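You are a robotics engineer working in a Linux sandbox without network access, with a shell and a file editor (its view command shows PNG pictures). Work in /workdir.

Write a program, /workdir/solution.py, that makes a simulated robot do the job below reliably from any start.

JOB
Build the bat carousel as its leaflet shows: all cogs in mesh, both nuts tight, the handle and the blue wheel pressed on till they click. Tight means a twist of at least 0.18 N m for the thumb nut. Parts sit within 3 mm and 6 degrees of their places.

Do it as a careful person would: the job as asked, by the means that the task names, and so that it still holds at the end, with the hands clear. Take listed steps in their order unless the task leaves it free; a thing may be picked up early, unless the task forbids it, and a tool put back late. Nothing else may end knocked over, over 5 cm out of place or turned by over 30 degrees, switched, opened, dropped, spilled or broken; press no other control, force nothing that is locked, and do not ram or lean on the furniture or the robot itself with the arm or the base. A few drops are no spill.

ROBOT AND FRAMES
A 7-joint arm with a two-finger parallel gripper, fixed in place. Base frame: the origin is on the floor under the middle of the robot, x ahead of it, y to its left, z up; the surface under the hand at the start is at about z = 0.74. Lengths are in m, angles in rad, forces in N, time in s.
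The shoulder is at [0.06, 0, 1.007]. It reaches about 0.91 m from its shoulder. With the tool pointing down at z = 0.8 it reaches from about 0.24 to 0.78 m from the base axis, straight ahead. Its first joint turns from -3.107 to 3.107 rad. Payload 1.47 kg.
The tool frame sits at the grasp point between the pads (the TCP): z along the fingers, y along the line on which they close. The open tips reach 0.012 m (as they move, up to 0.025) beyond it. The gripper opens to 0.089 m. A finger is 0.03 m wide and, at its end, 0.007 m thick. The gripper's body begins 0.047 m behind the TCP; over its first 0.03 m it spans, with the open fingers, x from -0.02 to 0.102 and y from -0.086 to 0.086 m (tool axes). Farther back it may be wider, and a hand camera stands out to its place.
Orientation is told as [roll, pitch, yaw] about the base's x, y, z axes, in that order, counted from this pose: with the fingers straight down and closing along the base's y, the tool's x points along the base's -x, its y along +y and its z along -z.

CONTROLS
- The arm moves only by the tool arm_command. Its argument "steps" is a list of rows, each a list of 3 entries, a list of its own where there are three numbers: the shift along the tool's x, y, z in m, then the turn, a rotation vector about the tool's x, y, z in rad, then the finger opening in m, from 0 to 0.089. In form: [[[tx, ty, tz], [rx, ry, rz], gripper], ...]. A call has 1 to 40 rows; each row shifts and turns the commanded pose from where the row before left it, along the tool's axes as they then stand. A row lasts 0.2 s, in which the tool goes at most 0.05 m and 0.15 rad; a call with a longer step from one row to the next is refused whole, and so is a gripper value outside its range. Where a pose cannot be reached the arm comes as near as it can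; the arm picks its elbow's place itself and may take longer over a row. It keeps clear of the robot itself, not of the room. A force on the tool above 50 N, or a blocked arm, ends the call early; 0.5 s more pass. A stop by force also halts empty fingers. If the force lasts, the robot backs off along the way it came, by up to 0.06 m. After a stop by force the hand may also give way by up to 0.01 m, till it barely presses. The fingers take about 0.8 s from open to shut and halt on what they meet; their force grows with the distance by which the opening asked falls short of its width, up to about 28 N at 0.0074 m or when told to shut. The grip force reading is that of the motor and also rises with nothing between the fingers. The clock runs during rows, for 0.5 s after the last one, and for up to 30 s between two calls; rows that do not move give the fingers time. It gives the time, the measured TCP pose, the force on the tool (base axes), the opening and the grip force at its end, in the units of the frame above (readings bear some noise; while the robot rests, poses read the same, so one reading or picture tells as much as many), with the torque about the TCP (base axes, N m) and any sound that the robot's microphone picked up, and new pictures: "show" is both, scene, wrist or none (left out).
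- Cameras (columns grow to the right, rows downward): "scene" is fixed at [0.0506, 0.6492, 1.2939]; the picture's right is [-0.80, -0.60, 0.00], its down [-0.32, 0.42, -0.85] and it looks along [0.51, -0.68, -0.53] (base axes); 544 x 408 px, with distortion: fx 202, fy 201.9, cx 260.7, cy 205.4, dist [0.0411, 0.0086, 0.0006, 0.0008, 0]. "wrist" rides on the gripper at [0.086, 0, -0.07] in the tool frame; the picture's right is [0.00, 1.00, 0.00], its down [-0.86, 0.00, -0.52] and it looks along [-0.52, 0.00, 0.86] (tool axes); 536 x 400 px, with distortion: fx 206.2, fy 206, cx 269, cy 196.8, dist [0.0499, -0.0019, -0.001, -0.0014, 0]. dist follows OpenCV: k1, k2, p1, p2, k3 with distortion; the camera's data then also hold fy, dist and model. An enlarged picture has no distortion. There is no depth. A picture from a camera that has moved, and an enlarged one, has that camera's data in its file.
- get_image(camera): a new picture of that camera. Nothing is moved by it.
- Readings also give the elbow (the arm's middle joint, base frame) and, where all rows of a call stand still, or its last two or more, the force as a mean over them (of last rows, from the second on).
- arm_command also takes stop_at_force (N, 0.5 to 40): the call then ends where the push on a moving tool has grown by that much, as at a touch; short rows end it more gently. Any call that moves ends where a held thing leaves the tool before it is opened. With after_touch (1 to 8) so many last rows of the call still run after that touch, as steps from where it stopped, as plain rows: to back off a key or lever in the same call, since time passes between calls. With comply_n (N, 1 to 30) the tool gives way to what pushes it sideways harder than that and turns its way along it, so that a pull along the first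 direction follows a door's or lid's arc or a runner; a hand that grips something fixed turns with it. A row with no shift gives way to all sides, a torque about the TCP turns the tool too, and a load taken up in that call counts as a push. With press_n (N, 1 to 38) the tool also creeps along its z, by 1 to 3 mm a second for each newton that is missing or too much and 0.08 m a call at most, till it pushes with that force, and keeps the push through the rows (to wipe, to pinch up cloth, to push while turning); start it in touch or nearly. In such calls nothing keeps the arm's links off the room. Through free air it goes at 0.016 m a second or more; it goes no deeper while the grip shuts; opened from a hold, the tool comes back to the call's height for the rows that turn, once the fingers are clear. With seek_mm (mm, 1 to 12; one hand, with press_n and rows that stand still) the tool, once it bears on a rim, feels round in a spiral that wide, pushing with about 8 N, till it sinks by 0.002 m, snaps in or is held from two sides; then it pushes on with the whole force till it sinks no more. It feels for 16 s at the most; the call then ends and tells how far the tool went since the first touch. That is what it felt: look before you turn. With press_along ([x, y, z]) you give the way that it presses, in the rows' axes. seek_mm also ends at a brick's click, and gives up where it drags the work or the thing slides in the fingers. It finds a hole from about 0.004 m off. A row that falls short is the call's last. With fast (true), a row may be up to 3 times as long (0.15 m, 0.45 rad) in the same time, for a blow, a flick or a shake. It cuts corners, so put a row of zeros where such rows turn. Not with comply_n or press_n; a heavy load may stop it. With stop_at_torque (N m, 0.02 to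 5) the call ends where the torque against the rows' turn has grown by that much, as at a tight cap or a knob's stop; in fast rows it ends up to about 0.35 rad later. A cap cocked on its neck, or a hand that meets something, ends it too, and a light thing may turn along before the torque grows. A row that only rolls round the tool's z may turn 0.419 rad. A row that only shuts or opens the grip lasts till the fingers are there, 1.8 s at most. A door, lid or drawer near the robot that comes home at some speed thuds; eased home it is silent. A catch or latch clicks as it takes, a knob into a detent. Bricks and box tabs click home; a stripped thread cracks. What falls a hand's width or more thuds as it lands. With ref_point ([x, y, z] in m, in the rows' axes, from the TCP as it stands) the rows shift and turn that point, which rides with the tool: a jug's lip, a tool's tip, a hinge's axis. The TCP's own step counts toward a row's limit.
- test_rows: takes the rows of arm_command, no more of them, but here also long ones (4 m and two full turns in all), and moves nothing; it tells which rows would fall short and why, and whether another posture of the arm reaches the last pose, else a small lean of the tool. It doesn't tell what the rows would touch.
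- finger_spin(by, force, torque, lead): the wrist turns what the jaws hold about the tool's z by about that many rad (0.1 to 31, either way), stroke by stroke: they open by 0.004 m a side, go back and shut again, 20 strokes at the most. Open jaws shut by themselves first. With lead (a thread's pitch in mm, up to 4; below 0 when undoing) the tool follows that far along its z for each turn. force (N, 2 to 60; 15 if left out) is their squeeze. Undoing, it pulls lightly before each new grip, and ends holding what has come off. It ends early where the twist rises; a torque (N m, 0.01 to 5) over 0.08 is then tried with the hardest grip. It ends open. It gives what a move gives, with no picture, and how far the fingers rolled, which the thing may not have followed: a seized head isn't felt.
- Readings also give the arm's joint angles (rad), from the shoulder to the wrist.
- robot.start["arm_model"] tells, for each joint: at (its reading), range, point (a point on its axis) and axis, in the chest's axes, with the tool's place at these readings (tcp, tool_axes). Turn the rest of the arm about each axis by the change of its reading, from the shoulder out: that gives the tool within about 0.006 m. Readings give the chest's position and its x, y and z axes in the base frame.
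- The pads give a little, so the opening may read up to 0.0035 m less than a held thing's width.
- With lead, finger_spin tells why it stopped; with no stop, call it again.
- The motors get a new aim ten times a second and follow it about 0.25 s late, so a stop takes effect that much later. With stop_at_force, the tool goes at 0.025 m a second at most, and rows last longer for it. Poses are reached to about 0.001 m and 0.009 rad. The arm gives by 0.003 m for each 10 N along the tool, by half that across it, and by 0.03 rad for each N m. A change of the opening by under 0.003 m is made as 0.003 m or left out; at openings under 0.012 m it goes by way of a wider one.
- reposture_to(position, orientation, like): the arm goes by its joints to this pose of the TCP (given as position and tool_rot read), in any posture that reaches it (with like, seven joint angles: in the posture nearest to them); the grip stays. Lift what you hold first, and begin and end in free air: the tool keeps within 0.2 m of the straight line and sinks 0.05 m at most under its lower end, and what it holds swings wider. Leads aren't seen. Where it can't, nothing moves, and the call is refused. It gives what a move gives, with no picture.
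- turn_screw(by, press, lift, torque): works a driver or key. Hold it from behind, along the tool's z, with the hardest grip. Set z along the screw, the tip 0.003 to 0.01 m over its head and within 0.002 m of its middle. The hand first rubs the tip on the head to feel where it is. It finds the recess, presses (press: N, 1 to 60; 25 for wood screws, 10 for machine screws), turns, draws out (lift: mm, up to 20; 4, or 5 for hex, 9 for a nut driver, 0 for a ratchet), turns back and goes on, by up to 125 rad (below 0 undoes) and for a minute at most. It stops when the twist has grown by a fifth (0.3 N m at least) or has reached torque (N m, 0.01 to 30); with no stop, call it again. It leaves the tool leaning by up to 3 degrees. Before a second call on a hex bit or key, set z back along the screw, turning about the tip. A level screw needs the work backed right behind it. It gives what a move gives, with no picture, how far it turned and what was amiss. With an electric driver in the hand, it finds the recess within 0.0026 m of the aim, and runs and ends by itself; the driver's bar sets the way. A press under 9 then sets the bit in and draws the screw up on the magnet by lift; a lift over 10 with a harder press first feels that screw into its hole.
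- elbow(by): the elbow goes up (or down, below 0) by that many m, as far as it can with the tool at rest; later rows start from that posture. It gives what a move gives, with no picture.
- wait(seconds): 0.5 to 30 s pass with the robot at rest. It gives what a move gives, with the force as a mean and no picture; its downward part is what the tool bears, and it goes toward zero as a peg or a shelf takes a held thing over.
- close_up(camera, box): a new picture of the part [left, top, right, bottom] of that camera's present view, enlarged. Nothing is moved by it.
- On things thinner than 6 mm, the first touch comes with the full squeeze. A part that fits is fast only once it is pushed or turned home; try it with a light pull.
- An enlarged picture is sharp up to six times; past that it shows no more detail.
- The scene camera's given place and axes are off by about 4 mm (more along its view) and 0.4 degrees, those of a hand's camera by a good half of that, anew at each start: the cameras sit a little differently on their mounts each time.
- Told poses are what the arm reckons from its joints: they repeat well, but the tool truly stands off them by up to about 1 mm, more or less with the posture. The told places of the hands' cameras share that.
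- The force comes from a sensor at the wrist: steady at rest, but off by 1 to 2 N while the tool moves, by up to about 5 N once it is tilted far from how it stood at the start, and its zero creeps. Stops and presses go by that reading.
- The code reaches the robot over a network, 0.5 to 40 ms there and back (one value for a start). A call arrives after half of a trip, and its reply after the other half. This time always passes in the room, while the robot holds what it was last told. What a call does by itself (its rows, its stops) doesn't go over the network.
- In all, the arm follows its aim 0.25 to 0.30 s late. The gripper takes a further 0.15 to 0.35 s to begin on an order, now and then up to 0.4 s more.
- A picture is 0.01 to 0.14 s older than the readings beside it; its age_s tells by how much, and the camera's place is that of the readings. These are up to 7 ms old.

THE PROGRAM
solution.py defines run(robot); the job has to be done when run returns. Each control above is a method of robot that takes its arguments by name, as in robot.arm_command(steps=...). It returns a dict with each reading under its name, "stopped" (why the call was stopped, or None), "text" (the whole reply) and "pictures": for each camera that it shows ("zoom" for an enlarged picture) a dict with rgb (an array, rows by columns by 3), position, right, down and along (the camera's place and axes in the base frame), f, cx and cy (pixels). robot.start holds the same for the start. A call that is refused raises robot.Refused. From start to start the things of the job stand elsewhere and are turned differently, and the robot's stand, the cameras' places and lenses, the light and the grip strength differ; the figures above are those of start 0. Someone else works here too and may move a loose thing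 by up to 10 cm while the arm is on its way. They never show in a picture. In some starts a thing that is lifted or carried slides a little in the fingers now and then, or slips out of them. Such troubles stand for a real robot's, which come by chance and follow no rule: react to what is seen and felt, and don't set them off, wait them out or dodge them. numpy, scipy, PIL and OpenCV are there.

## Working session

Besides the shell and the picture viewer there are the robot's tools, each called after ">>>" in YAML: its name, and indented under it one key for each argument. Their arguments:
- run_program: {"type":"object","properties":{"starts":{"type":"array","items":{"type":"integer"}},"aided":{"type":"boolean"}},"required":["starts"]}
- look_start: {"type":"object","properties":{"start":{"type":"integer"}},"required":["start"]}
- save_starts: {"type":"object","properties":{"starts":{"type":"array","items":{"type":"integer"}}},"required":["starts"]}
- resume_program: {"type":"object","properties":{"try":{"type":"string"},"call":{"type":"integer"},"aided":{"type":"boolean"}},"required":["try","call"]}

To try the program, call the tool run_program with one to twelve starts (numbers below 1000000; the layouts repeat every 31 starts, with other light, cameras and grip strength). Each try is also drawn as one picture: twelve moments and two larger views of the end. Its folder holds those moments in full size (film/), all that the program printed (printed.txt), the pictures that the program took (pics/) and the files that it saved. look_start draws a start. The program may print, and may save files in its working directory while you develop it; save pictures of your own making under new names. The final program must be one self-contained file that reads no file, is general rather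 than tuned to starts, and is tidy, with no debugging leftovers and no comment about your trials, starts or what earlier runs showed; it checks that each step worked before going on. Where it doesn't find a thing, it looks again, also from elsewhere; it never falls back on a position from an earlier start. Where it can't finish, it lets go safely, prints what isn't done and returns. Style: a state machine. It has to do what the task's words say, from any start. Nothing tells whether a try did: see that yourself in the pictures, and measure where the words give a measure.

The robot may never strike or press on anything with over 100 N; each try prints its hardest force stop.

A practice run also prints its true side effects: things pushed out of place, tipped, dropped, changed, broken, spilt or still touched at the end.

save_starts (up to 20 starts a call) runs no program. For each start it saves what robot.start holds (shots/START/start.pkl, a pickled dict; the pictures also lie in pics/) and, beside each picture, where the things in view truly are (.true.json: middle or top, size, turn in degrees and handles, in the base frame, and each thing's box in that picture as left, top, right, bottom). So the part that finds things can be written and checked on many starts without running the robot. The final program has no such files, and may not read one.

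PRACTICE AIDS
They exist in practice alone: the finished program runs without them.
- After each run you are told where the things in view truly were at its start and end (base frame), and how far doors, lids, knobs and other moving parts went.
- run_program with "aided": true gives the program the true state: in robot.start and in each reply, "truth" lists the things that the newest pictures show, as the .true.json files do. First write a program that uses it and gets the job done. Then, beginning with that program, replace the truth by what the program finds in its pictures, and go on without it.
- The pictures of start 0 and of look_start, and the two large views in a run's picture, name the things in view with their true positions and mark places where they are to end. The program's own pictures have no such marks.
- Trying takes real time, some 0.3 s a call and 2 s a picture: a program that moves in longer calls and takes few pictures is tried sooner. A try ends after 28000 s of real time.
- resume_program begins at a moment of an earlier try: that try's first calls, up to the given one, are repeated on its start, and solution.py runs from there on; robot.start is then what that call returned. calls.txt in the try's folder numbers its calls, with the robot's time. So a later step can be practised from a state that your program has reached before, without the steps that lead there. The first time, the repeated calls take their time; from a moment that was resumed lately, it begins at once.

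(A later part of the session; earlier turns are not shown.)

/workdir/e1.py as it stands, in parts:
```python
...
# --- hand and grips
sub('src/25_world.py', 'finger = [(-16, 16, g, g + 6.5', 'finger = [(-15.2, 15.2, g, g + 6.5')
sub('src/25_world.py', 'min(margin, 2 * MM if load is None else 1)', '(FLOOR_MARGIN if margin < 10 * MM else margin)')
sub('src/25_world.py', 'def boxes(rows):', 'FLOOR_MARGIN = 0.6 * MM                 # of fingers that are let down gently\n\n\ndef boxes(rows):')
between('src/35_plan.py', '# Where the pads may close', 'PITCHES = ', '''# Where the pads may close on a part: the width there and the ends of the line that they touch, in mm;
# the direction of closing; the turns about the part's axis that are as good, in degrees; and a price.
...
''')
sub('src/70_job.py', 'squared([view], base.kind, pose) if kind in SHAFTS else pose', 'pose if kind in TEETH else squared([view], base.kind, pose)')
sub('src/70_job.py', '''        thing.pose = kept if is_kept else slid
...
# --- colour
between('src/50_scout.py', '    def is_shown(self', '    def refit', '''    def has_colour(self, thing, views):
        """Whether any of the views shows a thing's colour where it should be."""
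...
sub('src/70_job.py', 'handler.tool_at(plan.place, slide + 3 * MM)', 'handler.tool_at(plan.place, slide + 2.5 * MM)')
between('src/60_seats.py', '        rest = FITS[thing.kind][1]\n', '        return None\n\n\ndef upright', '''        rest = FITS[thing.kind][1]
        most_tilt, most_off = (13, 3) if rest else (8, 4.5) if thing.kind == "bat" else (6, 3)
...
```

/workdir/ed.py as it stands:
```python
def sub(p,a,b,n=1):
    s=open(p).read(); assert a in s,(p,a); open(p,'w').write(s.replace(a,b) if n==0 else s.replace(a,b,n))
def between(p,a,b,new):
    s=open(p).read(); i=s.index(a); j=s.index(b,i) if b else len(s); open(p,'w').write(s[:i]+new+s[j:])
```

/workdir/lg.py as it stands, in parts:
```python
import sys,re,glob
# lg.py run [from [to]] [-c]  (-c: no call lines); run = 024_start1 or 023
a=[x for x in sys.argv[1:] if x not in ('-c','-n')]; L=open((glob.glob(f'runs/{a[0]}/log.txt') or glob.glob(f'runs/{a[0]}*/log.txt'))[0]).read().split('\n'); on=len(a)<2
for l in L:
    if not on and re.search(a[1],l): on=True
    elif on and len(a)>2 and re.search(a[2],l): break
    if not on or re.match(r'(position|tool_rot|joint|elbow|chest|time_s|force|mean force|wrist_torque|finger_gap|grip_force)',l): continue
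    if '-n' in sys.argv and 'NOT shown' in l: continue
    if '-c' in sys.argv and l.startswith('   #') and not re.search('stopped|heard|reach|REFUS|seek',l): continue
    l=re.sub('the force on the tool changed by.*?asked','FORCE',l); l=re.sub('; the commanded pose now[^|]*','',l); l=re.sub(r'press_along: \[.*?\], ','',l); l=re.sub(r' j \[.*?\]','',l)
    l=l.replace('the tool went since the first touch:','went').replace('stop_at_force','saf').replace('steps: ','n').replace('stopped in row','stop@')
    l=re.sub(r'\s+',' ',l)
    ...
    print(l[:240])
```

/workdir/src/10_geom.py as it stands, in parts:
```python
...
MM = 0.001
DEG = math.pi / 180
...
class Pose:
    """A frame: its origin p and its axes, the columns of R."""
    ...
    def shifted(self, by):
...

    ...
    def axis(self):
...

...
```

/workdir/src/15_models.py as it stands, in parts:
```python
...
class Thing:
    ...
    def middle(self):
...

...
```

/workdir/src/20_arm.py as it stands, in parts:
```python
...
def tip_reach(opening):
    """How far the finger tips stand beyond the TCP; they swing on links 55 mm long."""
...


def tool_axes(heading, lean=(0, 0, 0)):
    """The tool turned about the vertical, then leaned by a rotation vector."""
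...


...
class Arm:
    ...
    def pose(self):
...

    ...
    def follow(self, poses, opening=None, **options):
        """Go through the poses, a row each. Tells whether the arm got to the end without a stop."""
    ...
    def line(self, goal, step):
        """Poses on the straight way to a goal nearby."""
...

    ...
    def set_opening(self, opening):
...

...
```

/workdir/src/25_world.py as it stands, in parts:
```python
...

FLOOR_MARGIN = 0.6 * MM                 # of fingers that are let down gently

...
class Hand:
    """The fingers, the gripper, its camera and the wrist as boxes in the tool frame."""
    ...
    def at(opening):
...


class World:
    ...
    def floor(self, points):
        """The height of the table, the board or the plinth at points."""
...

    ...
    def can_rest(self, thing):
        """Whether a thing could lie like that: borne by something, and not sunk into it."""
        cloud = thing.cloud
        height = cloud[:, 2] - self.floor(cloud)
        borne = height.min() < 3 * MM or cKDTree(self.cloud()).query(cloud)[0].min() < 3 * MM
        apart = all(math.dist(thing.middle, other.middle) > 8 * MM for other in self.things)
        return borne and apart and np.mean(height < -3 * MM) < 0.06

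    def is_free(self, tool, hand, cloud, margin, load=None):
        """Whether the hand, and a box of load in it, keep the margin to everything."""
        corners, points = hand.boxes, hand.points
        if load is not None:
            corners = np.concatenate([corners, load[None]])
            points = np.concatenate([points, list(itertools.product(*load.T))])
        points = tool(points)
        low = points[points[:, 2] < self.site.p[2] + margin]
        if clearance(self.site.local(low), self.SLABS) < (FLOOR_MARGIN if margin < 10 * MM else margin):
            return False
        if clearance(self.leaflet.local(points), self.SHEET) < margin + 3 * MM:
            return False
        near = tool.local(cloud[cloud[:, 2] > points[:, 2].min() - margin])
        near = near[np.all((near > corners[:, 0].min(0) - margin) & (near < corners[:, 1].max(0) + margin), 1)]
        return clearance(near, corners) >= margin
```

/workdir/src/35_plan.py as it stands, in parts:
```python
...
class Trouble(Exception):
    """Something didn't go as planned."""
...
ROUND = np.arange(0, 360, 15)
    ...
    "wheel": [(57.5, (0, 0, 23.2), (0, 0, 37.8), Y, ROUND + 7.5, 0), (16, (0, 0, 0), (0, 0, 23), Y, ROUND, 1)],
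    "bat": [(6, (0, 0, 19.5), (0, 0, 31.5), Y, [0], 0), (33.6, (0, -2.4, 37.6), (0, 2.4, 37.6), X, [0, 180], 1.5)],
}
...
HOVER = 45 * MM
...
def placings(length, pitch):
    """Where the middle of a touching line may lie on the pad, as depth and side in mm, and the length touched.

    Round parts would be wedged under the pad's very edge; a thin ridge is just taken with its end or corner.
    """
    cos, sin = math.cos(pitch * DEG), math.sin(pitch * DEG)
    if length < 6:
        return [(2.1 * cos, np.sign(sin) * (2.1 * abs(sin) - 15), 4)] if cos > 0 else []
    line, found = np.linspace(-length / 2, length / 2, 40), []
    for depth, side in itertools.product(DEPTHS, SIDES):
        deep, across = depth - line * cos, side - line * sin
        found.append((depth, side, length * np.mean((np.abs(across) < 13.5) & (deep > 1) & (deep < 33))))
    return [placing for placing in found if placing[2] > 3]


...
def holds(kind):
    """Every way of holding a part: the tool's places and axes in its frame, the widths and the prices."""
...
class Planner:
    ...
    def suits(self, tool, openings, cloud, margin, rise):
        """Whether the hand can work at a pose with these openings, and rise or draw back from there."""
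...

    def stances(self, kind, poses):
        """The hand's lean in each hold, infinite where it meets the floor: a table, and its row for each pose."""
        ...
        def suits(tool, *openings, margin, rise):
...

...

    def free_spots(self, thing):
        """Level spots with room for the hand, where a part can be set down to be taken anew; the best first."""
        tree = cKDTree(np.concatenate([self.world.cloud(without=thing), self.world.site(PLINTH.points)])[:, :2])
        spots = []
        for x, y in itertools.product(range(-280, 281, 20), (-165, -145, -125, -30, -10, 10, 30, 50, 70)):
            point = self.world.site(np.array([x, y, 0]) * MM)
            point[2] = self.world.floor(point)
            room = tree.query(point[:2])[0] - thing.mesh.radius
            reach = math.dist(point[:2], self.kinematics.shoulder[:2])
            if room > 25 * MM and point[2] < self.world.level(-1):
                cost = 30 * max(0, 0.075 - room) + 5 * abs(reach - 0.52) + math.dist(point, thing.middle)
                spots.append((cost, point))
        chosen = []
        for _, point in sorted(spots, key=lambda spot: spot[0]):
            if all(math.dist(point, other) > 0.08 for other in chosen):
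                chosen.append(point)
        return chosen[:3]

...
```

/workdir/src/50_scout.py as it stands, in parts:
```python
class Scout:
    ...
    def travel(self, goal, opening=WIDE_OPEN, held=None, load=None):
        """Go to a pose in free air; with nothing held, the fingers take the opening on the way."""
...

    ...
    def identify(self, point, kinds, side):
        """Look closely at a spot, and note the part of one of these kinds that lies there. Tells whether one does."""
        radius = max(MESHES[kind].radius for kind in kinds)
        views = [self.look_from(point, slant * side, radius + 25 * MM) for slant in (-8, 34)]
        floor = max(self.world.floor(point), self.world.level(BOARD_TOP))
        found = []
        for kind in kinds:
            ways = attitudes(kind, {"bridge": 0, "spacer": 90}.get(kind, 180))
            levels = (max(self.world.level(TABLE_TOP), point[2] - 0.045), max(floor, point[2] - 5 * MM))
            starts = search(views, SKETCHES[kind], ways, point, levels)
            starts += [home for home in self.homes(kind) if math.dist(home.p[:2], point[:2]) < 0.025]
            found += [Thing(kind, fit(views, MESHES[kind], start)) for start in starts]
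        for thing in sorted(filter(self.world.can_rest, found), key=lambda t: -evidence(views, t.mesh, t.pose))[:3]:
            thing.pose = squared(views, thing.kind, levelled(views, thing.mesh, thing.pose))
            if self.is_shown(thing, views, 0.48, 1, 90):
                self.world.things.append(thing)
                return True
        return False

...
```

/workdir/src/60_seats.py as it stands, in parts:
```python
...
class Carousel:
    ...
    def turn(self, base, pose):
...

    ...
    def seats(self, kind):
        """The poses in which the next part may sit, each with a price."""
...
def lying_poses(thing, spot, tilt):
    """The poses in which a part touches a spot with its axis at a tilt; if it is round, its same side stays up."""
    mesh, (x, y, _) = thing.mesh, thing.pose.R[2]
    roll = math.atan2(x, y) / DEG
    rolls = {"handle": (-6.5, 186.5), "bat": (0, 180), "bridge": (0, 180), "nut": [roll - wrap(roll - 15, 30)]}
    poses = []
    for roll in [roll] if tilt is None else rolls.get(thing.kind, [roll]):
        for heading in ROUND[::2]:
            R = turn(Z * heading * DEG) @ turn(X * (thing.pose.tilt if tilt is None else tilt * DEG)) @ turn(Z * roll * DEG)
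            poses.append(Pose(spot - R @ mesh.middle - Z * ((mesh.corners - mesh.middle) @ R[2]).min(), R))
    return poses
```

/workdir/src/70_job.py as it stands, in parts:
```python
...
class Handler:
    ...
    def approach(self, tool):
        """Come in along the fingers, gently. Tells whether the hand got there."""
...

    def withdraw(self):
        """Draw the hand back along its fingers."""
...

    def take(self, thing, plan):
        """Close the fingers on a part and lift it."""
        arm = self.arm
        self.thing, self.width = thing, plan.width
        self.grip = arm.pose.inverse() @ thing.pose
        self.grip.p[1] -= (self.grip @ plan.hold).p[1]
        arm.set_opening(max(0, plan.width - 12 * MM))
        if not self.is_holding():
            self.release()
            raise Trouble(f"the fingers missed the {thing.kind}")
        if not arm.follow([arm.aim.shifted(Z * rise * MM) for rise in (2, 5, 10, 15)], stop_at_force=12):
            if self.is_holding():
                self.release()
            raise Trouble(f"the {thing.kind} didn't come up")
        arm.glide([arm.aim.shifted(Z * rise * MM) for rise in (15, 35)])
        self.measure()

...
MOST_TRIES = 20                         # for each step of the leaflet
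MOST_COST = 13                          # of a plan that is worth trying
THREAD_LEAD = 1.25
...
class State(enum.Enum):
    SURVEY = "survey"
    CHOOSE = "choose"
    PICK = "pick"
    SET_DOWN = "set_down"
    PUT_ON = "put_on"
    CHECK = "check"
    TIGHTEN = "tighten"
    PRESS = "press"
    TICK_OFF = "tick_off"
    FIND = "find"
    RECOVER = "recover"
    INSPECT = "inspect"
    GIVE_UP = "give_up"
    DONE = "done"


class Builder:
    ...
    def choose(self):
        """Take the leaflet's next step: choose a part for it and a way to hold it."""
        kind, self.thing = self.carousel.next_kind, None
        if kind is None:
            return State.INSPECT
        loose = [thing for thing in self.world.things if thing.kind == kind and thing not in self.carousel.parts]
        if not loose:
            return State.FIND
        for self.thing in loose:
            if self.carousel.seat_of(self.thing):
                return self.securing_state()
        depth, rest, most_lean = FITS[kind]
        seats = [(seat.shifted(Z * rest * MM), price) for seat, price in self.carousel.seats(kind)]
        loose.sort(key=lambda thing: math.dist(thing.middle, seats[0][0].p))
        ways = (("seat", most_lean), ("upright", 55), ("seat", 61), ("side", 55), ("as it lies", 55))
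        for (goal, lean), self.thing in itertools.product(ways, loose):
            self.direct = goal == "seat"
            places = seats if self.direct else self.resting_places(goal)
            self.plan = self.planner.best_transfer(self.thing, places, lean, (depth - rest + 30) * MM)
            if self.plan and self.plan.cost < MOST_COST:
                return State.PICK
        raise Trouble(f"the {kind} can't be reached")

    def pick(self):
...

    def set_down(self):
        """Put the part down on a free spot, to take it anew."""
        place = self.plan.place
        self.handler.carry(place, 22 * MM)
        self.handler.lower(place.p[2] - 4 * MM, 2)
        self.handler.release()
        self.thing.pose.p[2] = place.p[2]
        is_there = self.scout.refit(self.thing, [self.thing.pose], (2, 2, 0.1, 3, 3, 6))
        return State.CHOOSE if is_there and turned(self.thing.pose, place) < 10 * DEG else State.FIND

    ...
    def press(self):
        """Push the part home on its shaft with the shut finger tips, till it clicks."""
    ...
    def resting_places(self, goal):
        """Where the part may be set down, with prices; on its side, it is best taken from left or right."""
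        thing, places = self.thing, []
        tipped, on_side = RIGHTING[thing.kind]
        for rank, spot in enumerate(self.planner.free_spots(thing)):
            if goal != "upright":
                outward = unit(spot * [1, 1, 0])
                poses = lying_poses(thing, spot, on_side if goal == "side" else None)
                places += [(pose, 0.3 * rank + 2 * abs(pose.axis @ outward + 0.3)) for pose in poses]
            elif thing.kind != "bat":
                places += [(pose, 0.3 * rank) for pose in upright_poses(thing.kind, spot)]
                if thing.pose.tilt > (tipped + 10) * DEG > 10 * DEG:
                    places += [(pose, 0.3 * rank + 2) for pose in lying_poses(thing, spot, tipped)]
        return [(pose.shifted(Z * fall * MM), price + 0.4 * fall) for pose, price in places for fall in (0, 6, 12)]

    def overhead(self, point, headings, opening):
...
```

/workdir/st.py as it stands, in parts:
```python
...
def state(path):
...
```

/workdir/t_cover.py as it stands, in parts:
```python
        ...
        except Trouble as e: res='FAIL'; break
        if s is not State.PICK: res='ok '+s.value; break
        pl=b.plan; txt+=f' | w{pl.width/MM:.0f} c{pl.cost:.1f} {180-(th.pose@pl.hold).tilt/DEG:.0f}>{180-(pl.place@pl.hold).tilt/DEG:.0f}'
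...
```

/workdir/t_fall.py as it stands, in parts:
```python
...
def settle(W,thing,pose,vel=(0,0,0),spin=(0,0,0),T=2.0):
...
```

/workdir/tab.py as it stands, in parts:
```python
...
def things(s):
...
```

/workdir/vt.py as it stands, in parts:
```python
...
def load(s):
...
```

```bash
cd /workdir && python3 lg.py 027_start21 'choose.*bat' -n | grep -vE "site change|base change|elbow" | awk '/DROPPED|left the tool/{p=1} p' | cut -c1-175 | head -64
```

```text
DROPPED bat [126.1 97.1 89.4] tilt 0.7 head 35.0
TROUBLE dropped on purpose
== recover bat (after call 585)
 #586 arm {n3, sum: [-0.2, 1.0, -0.0], g: 0.0} -> [0.6416, -0.0576, 0.9021] F [1.4, -0.2, -1.3] gap 0.0 
 #587 arm {n7, sum: [-4.3, 4.7, -68.1], g: 0.0} -> [0.6347, -0.0574, 0.9704] F [1.1, 0.0, -1.7] gap 0.0 
== find bat (after call 587)
 #588 arm {n10, sum: [12.3, -1.5, -79.5], g: 89.0} -> [0.6393, -0.0693, 1.0499] F [1.3, 0.1, -1.4] gap 0.0887 
 #591 arm {n19, sum: [-111.9, 81.4, 101.9], g: 89.0} -> [0.5015, -0.0367, 0.9278] F [1.2, 0.3, -1.5] gap 0.0887 
 #593 arm {n17, sum: [48.5, 46.0, 4.1], g: 89.0} -> [0.5185, -0.1055, 0.9242] F [1.5, 0.1, -2.0] gap 0.0887 
 #595 arm {n17, sum: [-48.2, -47.7, -48.3], g: 89.0} -> [0.5021, -0.0375, 0.9752] F [1.3, -0.2, -1.6] gap 0.0887 
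 #597 arm {n17, sum: [47.8, 45.8, 3.7], g: 89.0} -> [0.5193, -0.1055, 0.9718] F [1.7, 0.1, -2.0] gap 0.0887 
 #599 arm {n18, sum: [-2.9, -86.0, 69.1], g: 89.0} -> [0.5815, -0.0291, 0.9199] F [1.3, -0.1, -1.6] gap 0.0887 
 #601 arm {n17, sum: [62.7, 22.0, 4.2], g: 89.0} -> [0.6192, -0.0912, 0.925] F [1.2, 0.1, -1.9] gap 0.0887 
 shown bat [126.2 97.0 -21.2] tilt 0.0 head -144.3 0.70/304 pic 602 true [0, -1, 0] tilt 0 yaw -180
== choose (call 602) bat direct=True w6 open20 cost 0.59 lean 0->0 tip [ 0. 0. 15.1] cpu 0.0
== pick bat (after call 602)
 #603 arm {n11, sum: [-17.0, -21.9, 95.3], g: 20.0} -> [0.64, -0.0564, 0.8346] F [1.4, -0.2, -1.3] gap 0.0201 
 shown bat [126.1 96.5 -21.2] tilt 0.3 head -144.3 0.83/131 pic 604 true [0, -1, 0] tilt 0 yaw -180
 #605 arm {n5, sum: [0.7, -0.7, 15.6], g: 20.0} -> [0.6412, -0.0566, 0.8191] F [1.2, 0.2, -1.6] gap 0.0201 
 #606 arm {n13, saf: 5, sum: [-0.1, 0.1, 30.0], g: 20.0} -> [0.6415, -0.0564, 0.7894] F [1.7, 0.0, -1.5] gap 0.0201 
 #607 arm {n2, sum: [0.0, 0.0, 0.0], g: 0.0} -> [0.6415, -0.0564, 0.7895] F [1.6, 0.0, -1.7] gap 0.0061 
 #608 arm {n4, saf: 12, sum: [-0.1, -0.0, -15.0], g: 0.0} -> [0.641, -0.057, 0.8043] F [1.4, 0.2, -1.9] gap 0.0061 
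 #609 arm {n6, sum: [-0.2, -0.0, -35.0], g: 0.0} -> [0.6413, -0.0564, 0.8401] F [1.6, 0.3, -1.4] gap 0.0061 
grip kept [-0.09 0.05 -0.01] [ 0.15 -0.24 0.95]
 shown bat [125.2 96.8 29.2] tilt 0.5 head -145.3 0.45/126 pic 610 true [0, -1, 0] tilt 0 yaw -179
== put_on bat (after call 610)
 #611 arm {n16, sum: [-101.1, -1.7, -88.6], g: 0.0} -> [0.5477, -0.0101, 0.9285] F [1.7, -0.1, -1.5] gap 0.0061 
grip kept [ 0.75 -0.01 0.01] [ 0.41 -0.24 -0.88]
 shown bat [79.4 3.7 117.7] tilt 0.9 head -80.2 0.61/126 pic 612 true [-1, -1, -1] tilt 0 yaw -180
 #615 arm {n6, sum: [-1.3, -1.3, 20.2], g: 0.0} -> [0.5461, -0.009, 0.9077] F [1.6, 0.4, -1.5] gap 0.0061 
 #616 arm {n1, sum: [0.0, -0.0, 5.2], g: 0.0} -> [0.546, -0.0088, 0.9027] F [1.4, 0.2, -1.9] gap 0.0061 
 #617 arm {n16, saf: 2, sum: [-0.1, -0.1, 17.5], g: 0.0} -> [0.5469, -0.0092, 0.8892] F [1.6, -0.1, -1.0] gap 0.0061 stop@ 14: FORCE
 left 0.87
 #618 arm {n5, saf: 4, sum: [-0.0, -0.0, 3.9], g: 0.0} -> [0.5469, -0.0092, 0.8892] F [1.4, -0.1, -1.3] gap 0.0061 stop@ 5: FORCE
 left 0.87
 #619 arm {n2, sum: [0.0, 0.0, 0.0], g: 12.1} -> [0.547, -0.0093, 0.8892] F [1.3, 0.0, -1.7] gap 0.0119 
 #620 arm {n8, sum: [-0.0, 0.0, -45.0], g: 12.1} -> [0.5469, -0.0088, 0.9343] F [1.4, 0.1, -2.0] gap 0.0119 
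== check bat (after call 620)
 shown bat [78.6 3.2 78.9] tilt 0.2 head -81.5 0.82/112 pic 622 true [-1, -1, -1] tilt 0 yaw -180
== choose (call 622) bat direct=True w6 open20 cost 0.73 lean 0->0 tip [ 0. 0. 17.5] cpu 0.0
== pick bat (after call 622)
 #623 arm {n23, sum: [168.7, 1.7, 98.4], g: 20.0} -> [0.6926, -0.1563, 0.8372] F [1.7, 0.1, -1.6] gap 0.0201 
 shown bat [225.5 148.6 -21.2] tilt 0.0 head -0.2 0.82/116 pic 624 true [0, -1, 0] tilt 0 yaw 0
 #625 arm {n5, sum: [-0.5, -0.6, 15.5], g: 20.0} -> [0.6941, -0.1558, 0.8219] F [1.5, 0.2, -1.5] gap 0.0201 
 #626 arm {n13, saf: 5, sum: [0.1, 0.5, 30.1], g: 20.0} -> [0.6935, -0.1555, 0.7923] F [1.5, 0.2, -1.3] gap 0.0201 
 #627 arm {n2, sum: [0.0, 0.0, 0.0], g: 0.0} -> [0.6935, -0.1556, 0.7923] F [1.4, 0.1, -1.3] gap 0.0061 
 #628 arm {n4, saf: 12, sum: [-0.0, 0.0, -15.0], g: 0.0} -> [0.6941, -0.1559, 0.8069] F [1.3, 0.3, -1.6] gap 0.0061 
 #629 arm {n6, sum: [-0.0, 0.0, -35.0], g: 0.0} -> [0.6933, -0.1558, 0.8416] F [1.6, 0.2, -1.5] gap 0.0061 
grip kept [-0.29 0.09 -0. ] [ 0.33 -0.61 0.07]
 shown bat [225.4 149.0 28.6] tilt 0.6 head -0.3 0.55/122 pic 630 true [-1, -1, 0] tilt 0 yaw 0
== put_on bat (after call 630)
 #631 arm {n5, sum: [-37.1, 46.2, -105.0], g: 0.0} -> [0.6478, -0.1181, 0.9473] F [1.5, 0.1, -1.8] gap 0.0 heard: thud | stop@ 5: the held thing left the tool; the commanded p
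 #632 arm {n2, sum: [0.0, 0.0, 0.0], g: 12.0} -> [0.6478, -0.1182, 0.9473] F [1.5, 0.1, -1.8] gap 0.0119 
 #633 arm {n2, sum: [0.0, 0.0, 0.0], g: 0.0} -> [0.6478, -0.1182, 0.9473] F [1.6, 0.0, -1.7] gap 0.0 
DROPPED bat [187.8 103.5 134.3] tilt 0.5 head 5.4
TROUBLE dropped on purpose
== recover bat (after call 633)
 #634 arm {n3, sum: [0.1, 0.0, -0.0], g: 0.0} -> [0.6478, -0.1182, 0.9473] F [1.4, 0.0, -1.8] gap 0.0 
 #635 arm {n5, sum: [-0.6, 2.2, -23.0], g: 0.0} -> [0.6454, -0.1178, 0.9704] F [1.5, 0.0, -1.8] gap 0.0 
== find bat (after call 635)
 #636 arm {n7, sum: [12.2, -0.2, -79.4], g: 89.0} -> [0.6454, -0.1302, 1.0498] F [1.4, 0.1, -2.0] gap 0.0887 
 #639 arm {n20, sum: [-109.8, 20.8, 107.8], g: 89.0} -> [0.5858, -0.0567, 0.917] F [1.1, 0.0, -1.2] gap 0.0887 
 #641 arm {n19, sum: [73.9, 18.3, 4.2], g: 89.0} -> [0.6203, -0.131, 0.9266] F [1.1, 0.2, -2.0] gap 0.0887 
 shown bat [178.2 101.6 -20.0] tilt 69.1 head -174.1 0.63/330 pic 642 true [0, -2, 1] tilt 69 yaw -180
```

```bash
cd /workdir && python3 - <<'E'
from ed import *
sub('src/70_job.py','("side", 55), ("as it lies", 55))','("side", 61), ("as it lies", 55))')
sub('src/35_plan.py','''        return [(2.1 * cos, np.sign(sin) * (2.1 * abs(sin) - 15), 4)] if cos > 0 else []''','''        return [(up * cos, np.sign(sin) * (up * abs(sin) - 15), up + 2) for up in (1.5, 2.1) if cos > 0]''')
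sub('src/25_world.py','FLOOR_MARGIN = 0.6 * MM ','FLOOR_MARGIN = 0.4 * MM ')
sub('src/25_world.py','''    def is_free(''','''    def heights(self, thing):
        """How high a thing's points lie above the floor."""
        cloud = thing.cloud
        return cloud[:, 2] - self.floor(cloud)

    def is_free(''')
sub('src/25_world.py','''        cloud = thing.cloud
        height = cloud[:, 2] - self.floor(cloud)
        borne = height.min() < 3 * MM or cKDTree(self.cloud()).query(cloud)[0].min() < 3 * MM
''','''        height = self.heights(thing)
        borne = height.min() < 3 * MM or cKDTree(self.cloud()).query(thing.cloud)[0].min() < 3 * MM
''')
sub('src/50_scout.py','''                self.world.things.append(thing)
                return True''','''                heights = self.world.heights(thing)
                thing.pose.p[2] -= heights[heights > -2.5 * MM].min(initial=0)
                self.world.things.append(thing)
                return True''')
sub('src/70_job.py','''        self.thing, self.width = thing, plan.width
        self.grip''','''        self.thing, self.width = thing, plan.width
        if np.median(self.world.heights(thing)) < 4.5 * MM:
            self.touch_floor()
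        self.grip''')
sub('src/70_job.py','''    def take(self, thing, plan):''','''    def touch_floor(self):
        """Feel for the floor beside a thin part, and rise by as much as the tips will come down as they close."""
        arm = self.arm
        if not arm.follow(arm.line(arm.aim.shifted(-Z * 5 * MM), MM), stop_at_force=2):
            growth = tip_reach(self.width) - tip_reach(arm.gap)
            arm.follow([arm.aim.shifted(-Z * growth * arm.aim.axis[2])] * 2)

    def take(self, thing, plan):''')
E
sed -i 's/^    txt=f.{n} {th.kind}/    if th.kind=="bridge" and th.pose.tilt>1.58: th.pose=th.pose@Pose(Z*7.95*MM)@FLIP\n    if not -330<(S@th.pose).p[1]\/MM<330: continue\n&/' t_cover.py
(timeout 570 python3 t_cover.py 0/2 > /tmp/c0.txt 2>&1 &) ; timeout 570 python3 t_cover.py 1/2 > /tmp/c1.txt 2>&1; sleep 2; cat /tmp/c[01].txt | cut -d' ' -f1 | sort | uniq -c;  cat /tmp/c[01].txt | grep -E "^(FAIL|LOOP)" | sort -k3,3 -k1,1 | cut -c1-150
```

```text
     31 FAIL
     33 LOOP
    359 ok
FAIL 109 bat [125.2 63.5 -7.6] tilt 101.2 head 17.8 1s
FAIL 111 bat [120.6 79.7 -7.0] tilt 88.7 head -42.1 1s
FAIL 113 bat [248.5 100.7 -19.0] tilt 78.0 head -131.8 0s
FAIL 115 bat [245.1 63.4 -6.3] tilt 91.5 head -107.5 1s
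FAIL 141 bat [150.8 76.4 -17.8] tilt 92.0 head -171.8 1s
FAIL 145 bat [75.9 43.4 3.9] tilt 92.0 head -84.2 2s
FAIL 146 bat [-41.5 13.9 12.9] tilt 103.4 head 121.2 1s
FAIL 209 bat [93.0 60.8 -20.4] tilt 31.3 head -167.1 2s
FAIL 211 bat [-9.0 29.3 45.5] tilt 179.9 head 36.0 8s
FAIL 238 bat [87.0 -1.6 3.9] tilt 92.0 head 160.2 1s
FAIL 242 bat [40.4 66.7 -19.2] tilt 71.0 head 11.7 1s
FAIL 26 bat [55.1 137.2 4.0] tilt 114.7 head 13.1 1s
FAIL 27 bat [138.0 60.6 -17.8] tilt 92.0 head 14.2 0s
FAIL 303 bat [146.8 20.3 -17.8] tilt 92.0 head 178.8 1s
FAIL 330 bat [111.7 117.4 -17.8] tilt 92.0 head 25.5 1s
FAIL 334 bat [209.3 -92.4 -26.8] tilt 92.0 head 94.6 0s
FAIL 426 bat [74.9 189.2 -17.8] tilt 92.0 head 34.6 1s
FAIL 458 bat [189.2 189.1 -17.9] tilt 92.0 head 68.5 1s
FAIL 53 bat [140.4 64.6 -17.8] tilt 92.0 head 26.1 1s
FAIL 54 bat [201.5 124.6 -19.0] tilt 77.5 head 38.8 1s
FAIL 55 bat [107.6 120.0 -17.8] tilt 92.0 head 141.8 1s
FAIL 80 bat [309.2 117.4 -7.7] tilt 117.5 head -94.5 0s
FAIL 83 bat [153.3 47.7 -17.9] tilt 92.0 head -3.2 1s
LOOP 114 bat [241.1 137.5 -17.8] tilt 92.0 head -174.5 | w34 c5.1 5>8 t90>92 | w34 c4.5 2>0 t90>92 | w34 c4.5 2>0 t90>92 | w34 c4.5 2>0 t90>92 | w34 c
LOOP 208 bat [211.0 175.2 -17.9] tilt 92.0 head 117.5 | w34 c5.7 13>15 t90>92 | w34 c4.5 2>0 t90>92 | w34 c4.5 2>0 t90>92 | w34 c4.5 2>0 t90>92 | w34 
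LOOP 239 bat [108.0 -27.1 45.5] tilt 179.9 head -54.4 | w6 c2.8 15>15 t180>180 | w6 c1.1 0>0 t180>180 | w6 c1.1 0>0 t180>180 | w6 c1.1 0>0 t180>180 | 
LOOP 241 bat [122.8 76.9 -17.8] tilt 92.0 head 56.6 | w34 c11.3 47>45 t90>92 | w34 c4.5 2>0 t90>92 | w34 c4.5 2>0 t90>92 | w34 c4.5 2>0 t90>92 | w34 c
LOOP 243 bat [288.2 115.3 -17.9] tilt 92.0 head -125.1 | w34 c5.2 5>8 t90>92 | w34 c4.5 2>0 t90>92 | w34 c4.5 2>0 t90>92 | w34 c4.5 2>0 t90>92 | w34 c
LOOP 302 bat [46.8 36.8 45.5] tilt 179.9 head 120.5 | w6 c6.7 45>45 t180>180 | w6 c1.1 0>0 t180>180 | w6 c1.1 0>0 t180>180 | w6 c1.1 0>0 t180>180 | w6
LOOP 392 bat [356.3 157.8 14.6] tilt 180.0 head 146.3 | w6 c1.2 0>0 t180>180 | w6 c1.1 0>0 t180>180 | w6 c1.1 0>0 t180>180 | w6 c1.1 0>0 t180>180 | w6
LOOP 394 bat [248.1 106.3 -17.8] tilt 92.0 head 124.2 | w34 c5.5 10>8 t90>92 | w34 c4.7 2>0 t90>92 | w34 c4.7 2>0 t90>92 | w34 c4.7 2>0 t90>92 | w34 c
FAIL 129 bridge [-10.0 65.4 -16.8] tilt 2.4 head -178.9 3s
FAIL 14 bridge [-0.6 69.6 -17.4] tilt 23.4 head 178.2 1s
FAIL 410 bridge [-0.8 59.5 -15.4] tilt 35.2 head -179.9 1s
FAIL 69 bridge [-14.8 66.7 -16.6] tilt 27.8 head -178.0 1s
FAIL 99 bridge [0.9 68.8 -21.8] tilt 0.0 head -179.6 2s
LOOP 101 nut [-138.8 -12.0 -8.0] tilt 179.9 head -166.7 | w27 c3.0 0>0 t180>180 | w27 c2.1 0>0 t180>180 | w27 c2.1 0>0 t180>180 | w27 c2.1 0>0 t180>18
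LOOP 134 nut [103.4 30.0 13.8] tilt 179.9 head 144.0 | w27 c2.7 0>0 t180>180 | w27 c2.1 0>0 t180>180 | w27 c2.1 0>0 t180>180 | w27 c2.1 0>0 t180>180 |
LOOP 135 nut [20.3 138.4 -8.0] tilt 180.0 head 95.2 | w27 c2.1 0>0 t180>180 | w27 c2.1 0>0 t180>180 | w27 c2.1 0>0 t180>180 | w27 c2.1 0>0 t180>180 | 
LOOP 166 nut [88.0 133.0 -8.0] tilt 179.9 head -167.6 | w27 c2.5 0>0 t180>180 | w27 c2.1 0>0 t180>180 | w27 c2.1 0>0 t180>180 | w27 c2.1 0>0 t180>180 
LOOP 167 nut [147.5 29.3 -4.2] tilt 159.7 head 163.8 | w27 c1.5 5>5 t160>180 | w27 c2.1 0>0 t180>180 | w27 c2.1 0>0 t180>180 | w27 c2.1 0>0 t180>180 |
LOOP 169 nut [-24.6 91.0 -8.0] tilt 180.0 head 118.4 | w27 c2.1 0>0 t180>180 | w27 c2.1 0>0 t180>180 | w27 c2.1 0>0 t180>180 | w27 c2.1 0>0 t180>180 |
LOOP 170 nut [-82.5 -34.5 13.8] tilt 179.9 head -151.7 | w27 c2.9 0>0 t180>180 | w27 c2.1 0>0 t180>180 | w27 c2.1 0>0 t180>180 | w27 c2.1 0>0 t180>180
LOOP 172 nut [-81.8 34.2 17.4] tilt 161.5 head -134.6 | w27 c2.4 8>8 t162>180 | w27 c2.1 0>0 t180>180 | w27 c2.1 0>0 t180>180 | w27 c2.1 0>0 t180>180 
LOOP 173 nut [-97.8 33.5 13.8] tilt 179.9 head -113.2 | w27 c2.7 0>0 t180>180 | w27 c2.1 0>0 t180>180 | w27 c2.1 0>0 t180>180 | w27 c2.1 0>0 t180>180 
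LOOP 174 nut [-77.7 33.7 17.9] tilt 159.0 head -148.3 | w27 c2.4 7>7 t159>180 | w27 c2.1 0>0 t180>180 | w27 c2.1 0>0 t180>180 | w27 c2.1 0>0 t180>180 
LOOP 176 nut [-69.7 77.6 -8.0] tilt 179.9 head -93.6 | w27 c2.1 0>0 t180>180 | w27 c2.1 0>0 t180>180 | w27 c2.0 0>0 t180>180 | w27 c2.0 0>0 t180>180 |
LOOP 177 nut [-76.5 4.6 44.5] tilt 179.3 head 75.2 | w27 c3.2 1>1 t179>180 | w27 c2.0 0>0 t180>180 | w27 c2.0 0>0 t180>180 | w27 c2.0 0>0 t180>180 | w
LOOP 180 nut [-104.1 37.3 13.8] tilt 179.9 head -102.8 | w27 c2.6 0>0 t180>180 | w27 c2.0 0>0 t180>180 | w27 c2.0 0>0 t180>180 | w27 c2.0 0>0 t180>180
LOOP 181 nut [-103.2 -38.1 13.8] tilt 179.9 head -38.3 | w27 c2.6 0>0 t180>180 | w27 c2.0 0>0 t180>180 | w27 c2.1 0>0 t180>180 | w27 c2.1 0>0 t180>180
LOOP 183 nut [-160.7 54.3 -8.0] tilt 179.9 head -24.7 | w27 c2.1 0>0 t180>180 | w27 c2.0 0>0 t180>180 | w27 c2.1 0>0 t180>180 | w27 c2.1 0>0 t180>180 
LOOP 19 nut [-109.3 -33.3 13.8] tilt 179.9 head 77.3 | w27 c2.6 0>0 t180>180 | w27 c2.0 0>0 t180>180 | w27 c2.0 0>0 t180>180 | w27 c2.0 0>0 t180>180 |
LOOP 199 nut [86.6 -92.6 -17.1] tilt 180.0 head 21.0 | w27 c2.4 0>0 t180>180 | w27 c2.1 0>0 t180>180 | w27 c2.1 0>0 t180>180 | w27 c2.1 0>0 t180>180 |
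LOOP 227 nut [-70.9 -120.8 -17.1] tilt 179.9 head 105.4 | w27 c2.1 0>0 t180>180 | w27 c2.1 0>0 t180>180 | w27 c2.1 0>0 t180>180 | w27 c2.1 0>0 t180>18
LOOP 229 nut [190.3 -172.1 -17.1] tilt 180.0 head 33.0 | w27 c2.1 0>0 t180>180 | w27 c2.0 0>0 t180>180 | w27 c2.0 0>0 t180>180 | w27 c2.0 0>0 t180>180
LOOP 261 nut [108.3 41.5 13.8] tilt 179.9 head 57.0 | w27 c2.5 0>0 t180>180 | w27 c2.0 0>0 t180>180 | w27 c2.0 0>0 t180>180 | w27 c2.0 0>0 t180>180 | 
LOOP 263 nut [62.2 -127.6 -17.1] tilt 180.0 head -8.1 | w27 c2.1 0>0 t180>180 | w27 c2.1 0>0 t180>180 | w27 c2.1 0>0 t180>180 | w27 c2.1 0>0 t180>180 
LOOP 322 nut [117.5 -90.2 -17.1] tilt 180.0 head -71.0 | w27 c2.2 0>0 t180>180 | w27 c2.0 0>0 t180>180 | w27 c2.0 0>0 t180>180 | w27 c2.0 0>0 t180>180
LOOP 43 nut [220.3 -4.4 -8.0] tilt 180.0 head 17.8 | w27 c2.1 0>0 t180>180 | w27 c2.1 0>0 t180>180 | w27 c2.1 0>0 t180>180 | w27 c2.1 0>0 t180>180 | w
LOOP 450 nut [180.1 -11.3 -8.0] tilt 179.9 head 64.2 | w27 c2.1 0>0 t180>180 | w27 c2.1 0>0 t180>180 | w27 c2.0 0>0 t180>180 | w27 c2.0 0>0 t180>180 |
LOOP 474 nut [-32.1 -132.5 -17.1] tilt 179.9 head 135.2 | w27 c2.1 0>0 t180>180 | w27 c2.1 0>0 t180>180 | w27 c2.1 0>0 t180>180 | w27 c2.1 0>0 t180>18
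FAIL 124 spacer [-81.0 85.8 -12.9] tilt 90.0 head 88.6 13s
FAIL 468 spacer [43.0 263.3 -21.9] tilt 90.0 head -120.8 6s
FAIL 57 white cog [21.8 89.3 -3.3] tilt 122.8 head 39.0 12s
```

```bash
cd /workdir && python3 - <<'E'
from ed import *
sub('src/35_plan.py','''    "bat": [(6, (0, 0, 19.5), (0, 0, 31.5), Y, [0], 0), (33.6, (0, -2.4, 37.6), (0, 2.4, 37.6), X, [0, 180], 1.5)],''',
'''    "bat": [(6, (0, 0, 19.5), (0, 0, 31.5), Y, [0], 0), (33.6, (0, -2.4, 37.6), (0, 2.4, 37.6), X, [0, 180], 2),
            (5.7, (0, 0, 0), (0, 0, 26), X, [0], 1)],''')
sub('src/60_seats.py','"bat": (0, 180), "bridge"','"bat": (0, 90, 180, 270), "bridge"')
E
cat > t_dbg.py <<'E'
from t_fall import *
F=pickle.load(open('data/falls0.pkl','rb'))+pickle.load(open('data/falls1.pkl','rb'))
def case(n):
    f,i,p,R=F[n]; b=state(f); b.thing=th=b.world.things[i]; th.pose=Pose(p,R); return b,th
b,th=case(227); P=b.planner
off,ax,w,c=holds('nut'); st=P.stances('nut',[th.pose])[0][0]; print(np.unique(np.round(st[np.isfinite(st)])))
pl=b.resting_places('side'); le,rows=P.stances('nut',[p for p,_ in pl]); print(le.shape,[np.unique(np.round(l[np.isfinite(st)]))[:4] for l in le])
b,th=case(114); P=b.planner; print(len(b.carousel.parts))
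off,ax,w,c=holds('bat'); cloud=b.world.cloud(th)
for i in np.flatnonzero(w>0.03):
    h=Pose(off[i],ax[i]); ok=[(round(180-(s@h).tilt/DEG),int(b.world.is_free(s@h,Hand.at(w[i]+0.006),cloud,0.0015)),int(P.suits(s@h,[w[i]],cloud[:0],0.0015,0.042))) for s,_ in b.carousel.seats('bat')]
    if 25<ok[0][0]<62: print(ok,np.round(P.stances('bat',[th.pose])[0][0][i]),end=';')
E
python3 t_dbg.py
```

```text
[ 0. 15. 30.]
(3, 43476) [array([inf]), array([inf]), array([60., inf])]
13
[(60, 1, 0), (60, 0, 0)] 32.0;[(60, 0, 0), (60, 1, 0)] inf;[(60, 1, 0), (60, 0, 0)] 32.0;[(60, 0, 0), (60, 1, 0)] inf;[(52, 1, 0), (53, 0, 0)] 40.0;[(53, 0, 0), (52, 1, 0)] inf;[(52, 1, 0), (53, 0, 0)] 40.0;[(53, 0, 0), (52, 1, 0)] inf;[(45, 1, 0), (45, 0, 0)] 47.0;[(45, 0, 0), (45, 1, 0)] inf;[(45, 1, 0), (45, 0, 0)] 47.0;[(45, 0, 0), (45, 1, 0)] inf;[(37, 1, 0), (38, 0, 1)] 55.0;[(38, 0, 1), (37, 1, 0)] inf;[(37, 1, 0), (38, 0, 1)] 55.0;[(38, 0, 1), (37, 1, 0)] inf;[(30, 1, 0), (30, 0, 1)] 62.0;[(30, 0, 1), (30, 1, 0)] inf;[(30, 1, 0), (30, 0, 1)] 62.0;[(30, 0, 1), (30, 1, 0)] inf;[(30, 1, 0), (30, 0, 0)] inf;[(30, 0, 0), (30, 1, 0)] inf;[(30, 1, 0), (30, 0, 0)] inf;[(30, 0, 0), (30, 1, 0)] inf;[(37, 1, 0), (38, 0, 0)] inf;[(38, 0, 0), (37, 1, 0)] inf;[(37, 1, 0), (38, 0, 0)] inf;[(38, 0, 0), (37, 1, 0)] inf;[(45, 1, 0), (45, 0, 0)] inf;[(45, 0, 0), (45, 1, 0)] inf;[(45, 1, 0), (45, 0, 0)] inf;[(45, 0, 0), (45, 1, 0)] inf;[(52, 1, 0), (53, 0, 0)] 40.0;[(53, 0, 0), (52, 1, 0)] inf;[(52, 1, 0), (53, 0, 0)] 40.0;[(53, 0, 0), (52, 1, 0)] inf;[(60, 1, 0), (60, 0, 0)] 32.0;[(60, 0, 0), (60, 1, 0)] inf;[(60, 1, 0), (60, 0, 0)] 32.0;[(60, 0, 0), (60, 1, 0)] inf;
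```

```bash
cd /workdir && python3 - <<'E'
from ed import *
sub('src/70_job.py','MOST_COST = 13 ','MOST_COST = 15 ')
sub('src/70_job.py','''            elif thing.kind != "bat":
''','''            else:
''')
sub('src/70_job.py','''        return [(pose.shifted(Z * fall * MM), price + 0.4 * fall) for pose, price in places for fall in (0, 6, 12)]
''','''        falls = (0, 6, 12) if tipped or goal != "upright" else (0,)
        return [(pose.shifted(Z * fall * MM), price + 0.2 * fall) for pose, price in places for fall in falls]
''')
sub('src/70_job.py','''        raise Trouble(f"the {kind} can't be reached")
''','''        return State.DRAG
''')
sub('src/70_job.py','''    SET_DOWN = "set_down"
''','''    DRAG = "drag"
    SET_DOWN = "set_down"
''')
sub('src/70_job.py','''    def set_down(self):''','''    def drag(self):
        """No grip fits where the part lies: slide it into the open under the shut finger tips."""
        tool, shift = self.planner.drag(self.thing)
        self.scout.travel(tool.shifted(Z * HOVER), 0)
        self.arm.set_opening(0)
        self.handler.approach(tool)
        self.arm.press(4)
        self.arm.press(4, self.arm.line(self.arm.aim.shifted(shift), 3 * MM))
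        self.handler.withdraw()
        self.thing.pose = self.thing.pose.shifted(shift)
        return State.FIND

    def set_down(self):''')
sub('src/35_plan.py','''    def free_spots(self, thing):''','''    def drag(self, thing):
        """A pose with the shut finger tips on top of a part, and a shift that takes it away from other things."""
        points, cloud, hand = thing.cloud, self.world.cloud(without=thing), Hand.at(0)
        tree = cKDTree(cloud)
        shifts = turn(Z * ROUND[:, None] * DEG) @ X * 0.035
        room = [sum(np.log(tree.query(points + shift * share)[0].clip(MM, 0.03)).mean() for share in (0.2, 0.5, 1))
                for shift in shifts]
        spots = sorted(points[::5, :2], key=lambda spot: math.dist(spot, thing.middle[:2]))[:40]
        for k, spot, heading in itertools.product(np.argsort(room)[:-9:-1], spots, ROUND[::2]):
            R = tool_axes(heading * DEG)
            under = np.all(np.abs((points[:, :2] - spot) @ R[:2, :2]) < [15 * MM, 6.5 * MM], 1)
            tool = Pose(np.r_[spot, points[under, 2].max() + tip_reach(0)], R)
            if (all(self.world.is_free(tool.shifted(shifts[k] * share), hand, cloud, MM) for share in (0, 0.5, 1))
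                    and self.suits(tool, [], cloud, MM, HOVER)):
                return tool, shifts[k]
        raise Trouble(f"the {thing.kind} can't be reached")

    def free_spots(self, thing):''')
sub('t_cover.py',"        if s is not State.PICK:","""        if s is State.DRAG:
            try: T,sh=b.planner.drag(th)
            except Trouble: res='FAIL'; break
            th.pose=settle(b.world,th,th.pose.shifted(sh*0.8+Z*0.001)); txt+=f' | drag {np.round(S.R@sh/MM)[:2]}'; continue
        if s is not State.PICK:""")
E
(timeout 570 python3 t_cover.py 0/2 > /tmp/c0.txt 2>&1 &) ; timeout 570 python3 t_cover.py 1/2 > /tmp/c1.txt 2>&1; sleep 2; cat /tmp/c[01].txt | cut -d' ' -f1 | sort | uniq -c;  cat /tmp/c[01].txt | grep -E "^(FAIL|LOOP)|drag" | sort -k3,3 -k1,1 | cut -c1-170;  cat /tmp/c[01].txt | grep -E "(nut.*tilt 1[78]|bat.*tilt 9)" | head -6
```

```text
      4 FAIL
     14 LOOP
    568 ok
FAIL 145 bat [75.9 43.4 3.9] tilt 92.0 head -84.2 13s
FAIL 242 bat [40.4 66.7 -19.2] tilt 71.0 head 11.7 7s
LOOP 208 bat [211.0 175.2 -17.9] tilt 92.0 head 117.5 | w34 c6.2 13>15 t90>92 | w6 c1.5 2>0 t90>92 | w6 c1.5 2>0 t90>92 | w6 c1.5 2>0 t90>92 | w6 c1.5 2>0 t90>92 | w6 c1.
LOOP 209 bat [93.0 60.8 -20.4] tilt 31.3 head -167.1 | drag [ 9. 34.] | drag [18. 30.] | w6 c1.4 2>0 t90>92 | w6 c1.5 2>0 t90>92 | w6 c1.5 2>0 t90>92 | w6 c1.5 2>0 t90>92
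LOOP 211 bat [-9.0 29.3 45.5] tilt 179.9 head 36.0 | w6 c9.5 30>60 t90>92 | w6 c1.5 2>0 t90>92 | w6 c1.5 2>0 t90>92 | w6 c1.5 2>0 t90>92 | w6 c1.5 2>0 t90>92 | w6 c1.5 2>
LOOP 458 bat [189.2 189.1 -17.9] tilt 92.0 head 68.5 | w6 c1.5 2>0 t90>92 | w6 c1.5 2>0 t90>92 | w6 c1.5 2>0 t90>92 | w6 c1.5 2>0 t90>92 | w6 c1.5 2>0 t90>92 | w6 c1.5 2>
LOOP 578 bat [21.3 -122.2 -26.8] tilt 92.0 head -8.9 | drag [34. -9.] | drag [34. -9.] | drag [34. -9.] | w6 c1.5 2>0 t90>92 | w6 c1.5 2>0 t90>92 | w6 c1.5 2>0 t90>92 6s
LOOP 83 bat [153.3 47.7 -17.9] tilt 92.0 head -3.2 | w6 c3.1 2>0 t90>92 | w6 c1.5 2>0 t90>92 | w6 c1.5 2>0 t90>92 | w6 c1.5 2>0 t90>92 | w6 c1.5 2>0 t90>92 | w6 c1.5 2>0 
ok 109 bat [125.2 63.5 -7.6] tilt 101.2 head 17.8 | drag [35. -0.] | w34 c9.5 62>30 2s
ok 111 bat [120.6 79.7 -7.0] tilt 88.7 head -42.1 | drag [34.  9.] | w6 c1.7 2>0 t90>92 | w34 c11.1 32>60 3s
ok 113 bat [248.5 100.7 -19.0] tilt 78.0 head -131.8 | drag [-34.   9.] | w34 c11.0 40>53 t0>0 | w6 c0.7 0>0 1s
ok 146 bat [-41.5 13.9 12.9] tilt 103.4 head 121.2 | drag [-0. 35.] | drag [-0. 35.] | w34 c6.4 5>8 t90>92 | w34 c9.6 62>30 8s
ok 238 bat [87.0 -1.6 3.9] tilt 92.0 head 160.2 | drag [-0. 35.] | w6 c1.9 0>0 t180>180 | w6 c5.1 60>30 t90>70 | w6 c6.2 40>30 6s
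ok 27 bat [138.0 60.6 -17.8] tilt 92.0 head 14.2 | drag [34. -9.] | w34 c9.8 47>45 t0>0 | w6 c0.6 0>0 1s
ok 303 bat [146.8 20.3 -17.8] tilt 92.0 head 178.8 | drag [34.  9.] | w6 c2.7 2>0 t90>92 | w34 c9.5 62>30 3s
ok 329 bat [122.9 115.8 -19.0] tilt 77.0 head -23.5 | drag [ -9. -34.] | w6 c1.8 2>0 t90>92 | w34 c9.5 62>30 3s
ok 457 bat [70.1 158.6 -17.8] tilt 92.0 head -140.9 | drag [25. 25.] | w34 c11.1 62>30 2s
ok 459 bat [43.8 140.3 -14.9] tilt 75.5 head -176.7 | drag [35.  0.] | w34 c9.8 47>45 t0>0 | w6 c0.6 0>0 9s
ok 485 bat [-31.8 -93.0 -28.0] tilt 81.3 head 50.9 | drag [ -0. -35.] | w34 c10.1 47>45 t0>0 | w6 c0.6 0>0 2s
ok 513 bat [12.2 -96.1 -17.9] tilt 92.0 head -6.2 | drag [ -0. -35.] | drag [34. -9.] | drag [34. -9.] | drag [34. -9.] | w6 c1.7 2>0 t90>92 | w34 c9.5 62>30 12s
ok 53 bat [140.4 64.6 -17.8] tilt 92.0 head 26.1 | drag [35. -0.] | w34 c10.0 47>45 t0>0 | w6 c0.6 0>0 2s
ok 54 bat [201.5 124.6 -19.0] tilt 77.5 head 38.8 | drag [  9. -34.] | w34 c10.8 40>53 t0>0 | w6 c0.7 0>0 1s
ok 129 bridge [-10.0 65.4 -16.8] tilt 2.4 head -178.9 | drag [25. 25.] | w22 c2.4 0>0 4s
ok 14 bridge [-0.6 69.6 -17.4] tilt 23.4 head 178.2 | drag [-30.  17.] | w22 c2.4 0>0 2s
ok 410 bridge [-0.8 59.5 -15.4] tilt 35.2 head -179.9 | drag [18. 30.] | w22 c2.4 0>0 3s
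ok 411 bridge [-7.0 68.0 -17.1] tilt 24.8 head -178.4 | drag [30. 17.] | w22 c2.7 0>0 3s
ok 69 bridge [-14.8 66.7 -16.6] tilt 27.8 head -178.0 | drag [30. 18.] | w22 c3.4 0>0 3s
ok 99 bridge [0.9 68.8 -21.8] tilt 0.0 head -179.6 | drag [30. 17.] | w22 c2.4 0>0 2s
LOOP 135 nut [20.3 138.4 -8.0] tilt 180.0 head 95.2 | w27 c2.1 0>0 t180>180 | w27 c2.1 0>0 t180>180 | w27 c2.1 0>0 t180>180 | w27 c2.1 0>0 t180>180 | w27 c2.1 0>0 t180>18
LOOP 170 nut [-82.5 -34.5 13.8] tilt 179.9 head -151.7 | w27 c2.9 0>0 t180>180 | w27 c2.1 0>0 t180>180 | w27 c2.1 0>0 t180>180 | w27 c2.1 0>0 t180>180 | w27 c2.1 0>0 t180
LOOP 173 nut [-97.8 33.5 13.8] tilt 179.9 head -113.2 | w27 c2.7 0>0 t180>180 | w27 c2.1 0>0 t180>180 | w27 c2.1 0>0 t180>180 | w27 c2.1 0>0 t180>180 | w27 c2.1 0>0 t180>
LOOP 180 nut [-104.1 37.3 13.8] tilt 179.9 head -102.8 | w27 c2.6 0>0 t180>180 | w27 c2.0 0>0 t180>180 | w27 c2.0 0>0 t180>180 | w27 c2.0 0>0 t180>180 | w27 c2.0 0>0 t180
LOOP 199 nut [86.6 -92.6 -17.1] tilt 180.0 head 21.0 | w27 c2.4 0>0 t180>180 | w27 c2.1 0>0 t180>180 | w27 c2.1 0>0 t180>180 | w27 c2.1 0>0 t180>180 | w27 c2.1 0>0 t180>1
LOOP 261 nut [108.3 41.5 13.8] tilt 179.9 head 57.0 | w27 c2.5 0>0 t180>180 | w27 c2.0 0>0 t180>180 | w27 c2.0 0>0 t180>180 | w27 c2.0 0>0 t180>180 | w27 c2.0 0>0 t180>18
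LOOP 43 nut [220.3 -4.4 -8.0] tilt 180.0 head 17.8 | w27 c2.1 0>0 t180>180 | w27 c2.1 0>0 t180>180 | w27 c2.1 0>0 t180>180 | w27 c2.1 0>0 t180>180 | w27 c2.1 0>0 t180>180
LOOP 544 nut [-107.1 39.4 13.8] tilt 179.9 head 174.5 | w27 c2.6 0>0 t180>180 | w27 c2.1 0>0 t180>180 | w27 c2.1 0>0 t180>180 | w27 c2.1 0>0 t180>180 | w27 c2.1 0>0 t180>
FAIL 468 spacer [43.0 263.3 -21.9] tilt 90.0 head -120.8 6s
ok 124 spacer [-81.0 85.8 -12.9] tilt 90.0 head 88.6 | drag [-30. -18.] | w18 c1.2 2>2 t90>90 | w18 c6.7 68>23 16s
FAIL 606 wheel [20.4 327.2 -24.9] tilt 48.0 head -92.2 5s
ok 57 white cog [21.8 89.3 -3.3] tilt 122.8 head 39.0 | drag [-34.  -9.] | w35 c12.7 33>45 t45>0 | w16 c0.6 0>0 10s
ok 24 bat [226.0 185.9 -17.8] tilt 92.0 head 89.9 | w34 c10.2 40>53 t0>0 | w6 c0.7 0>0 3s
ok 42 nut [59.4 115.8 -19.3] tilt 18.0 head -124.3 | w27 c3.0 6>23 2s
ok 52 bat [227.7 140.4 -17.8] tilt 92.0 head 12.1 | w34 c5.1 2>0 t90>92 | w34 c9.8 47>45 t0>0 | w6 c0.6 0>0 1s
ok 108 bat [167.1 140.4 -17.8] tilt 92.0 head -20.8 | w34 c4.8 2>0 t90>92 | w34 c11.1 32>60 1s
ok 110 bat [184.6 -2.7 -17.8] tilt 92.0 head 6.3 | w34 c11.3 32>60 0s
ok 114 bat [241.1 137.5 -17.8] tilt 92.0 head -174.5 | w34 c5.6 5>8 t90>92 | w34 c9.8 47>45 t0>0 | w6 c0.6 0>0 1s
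```

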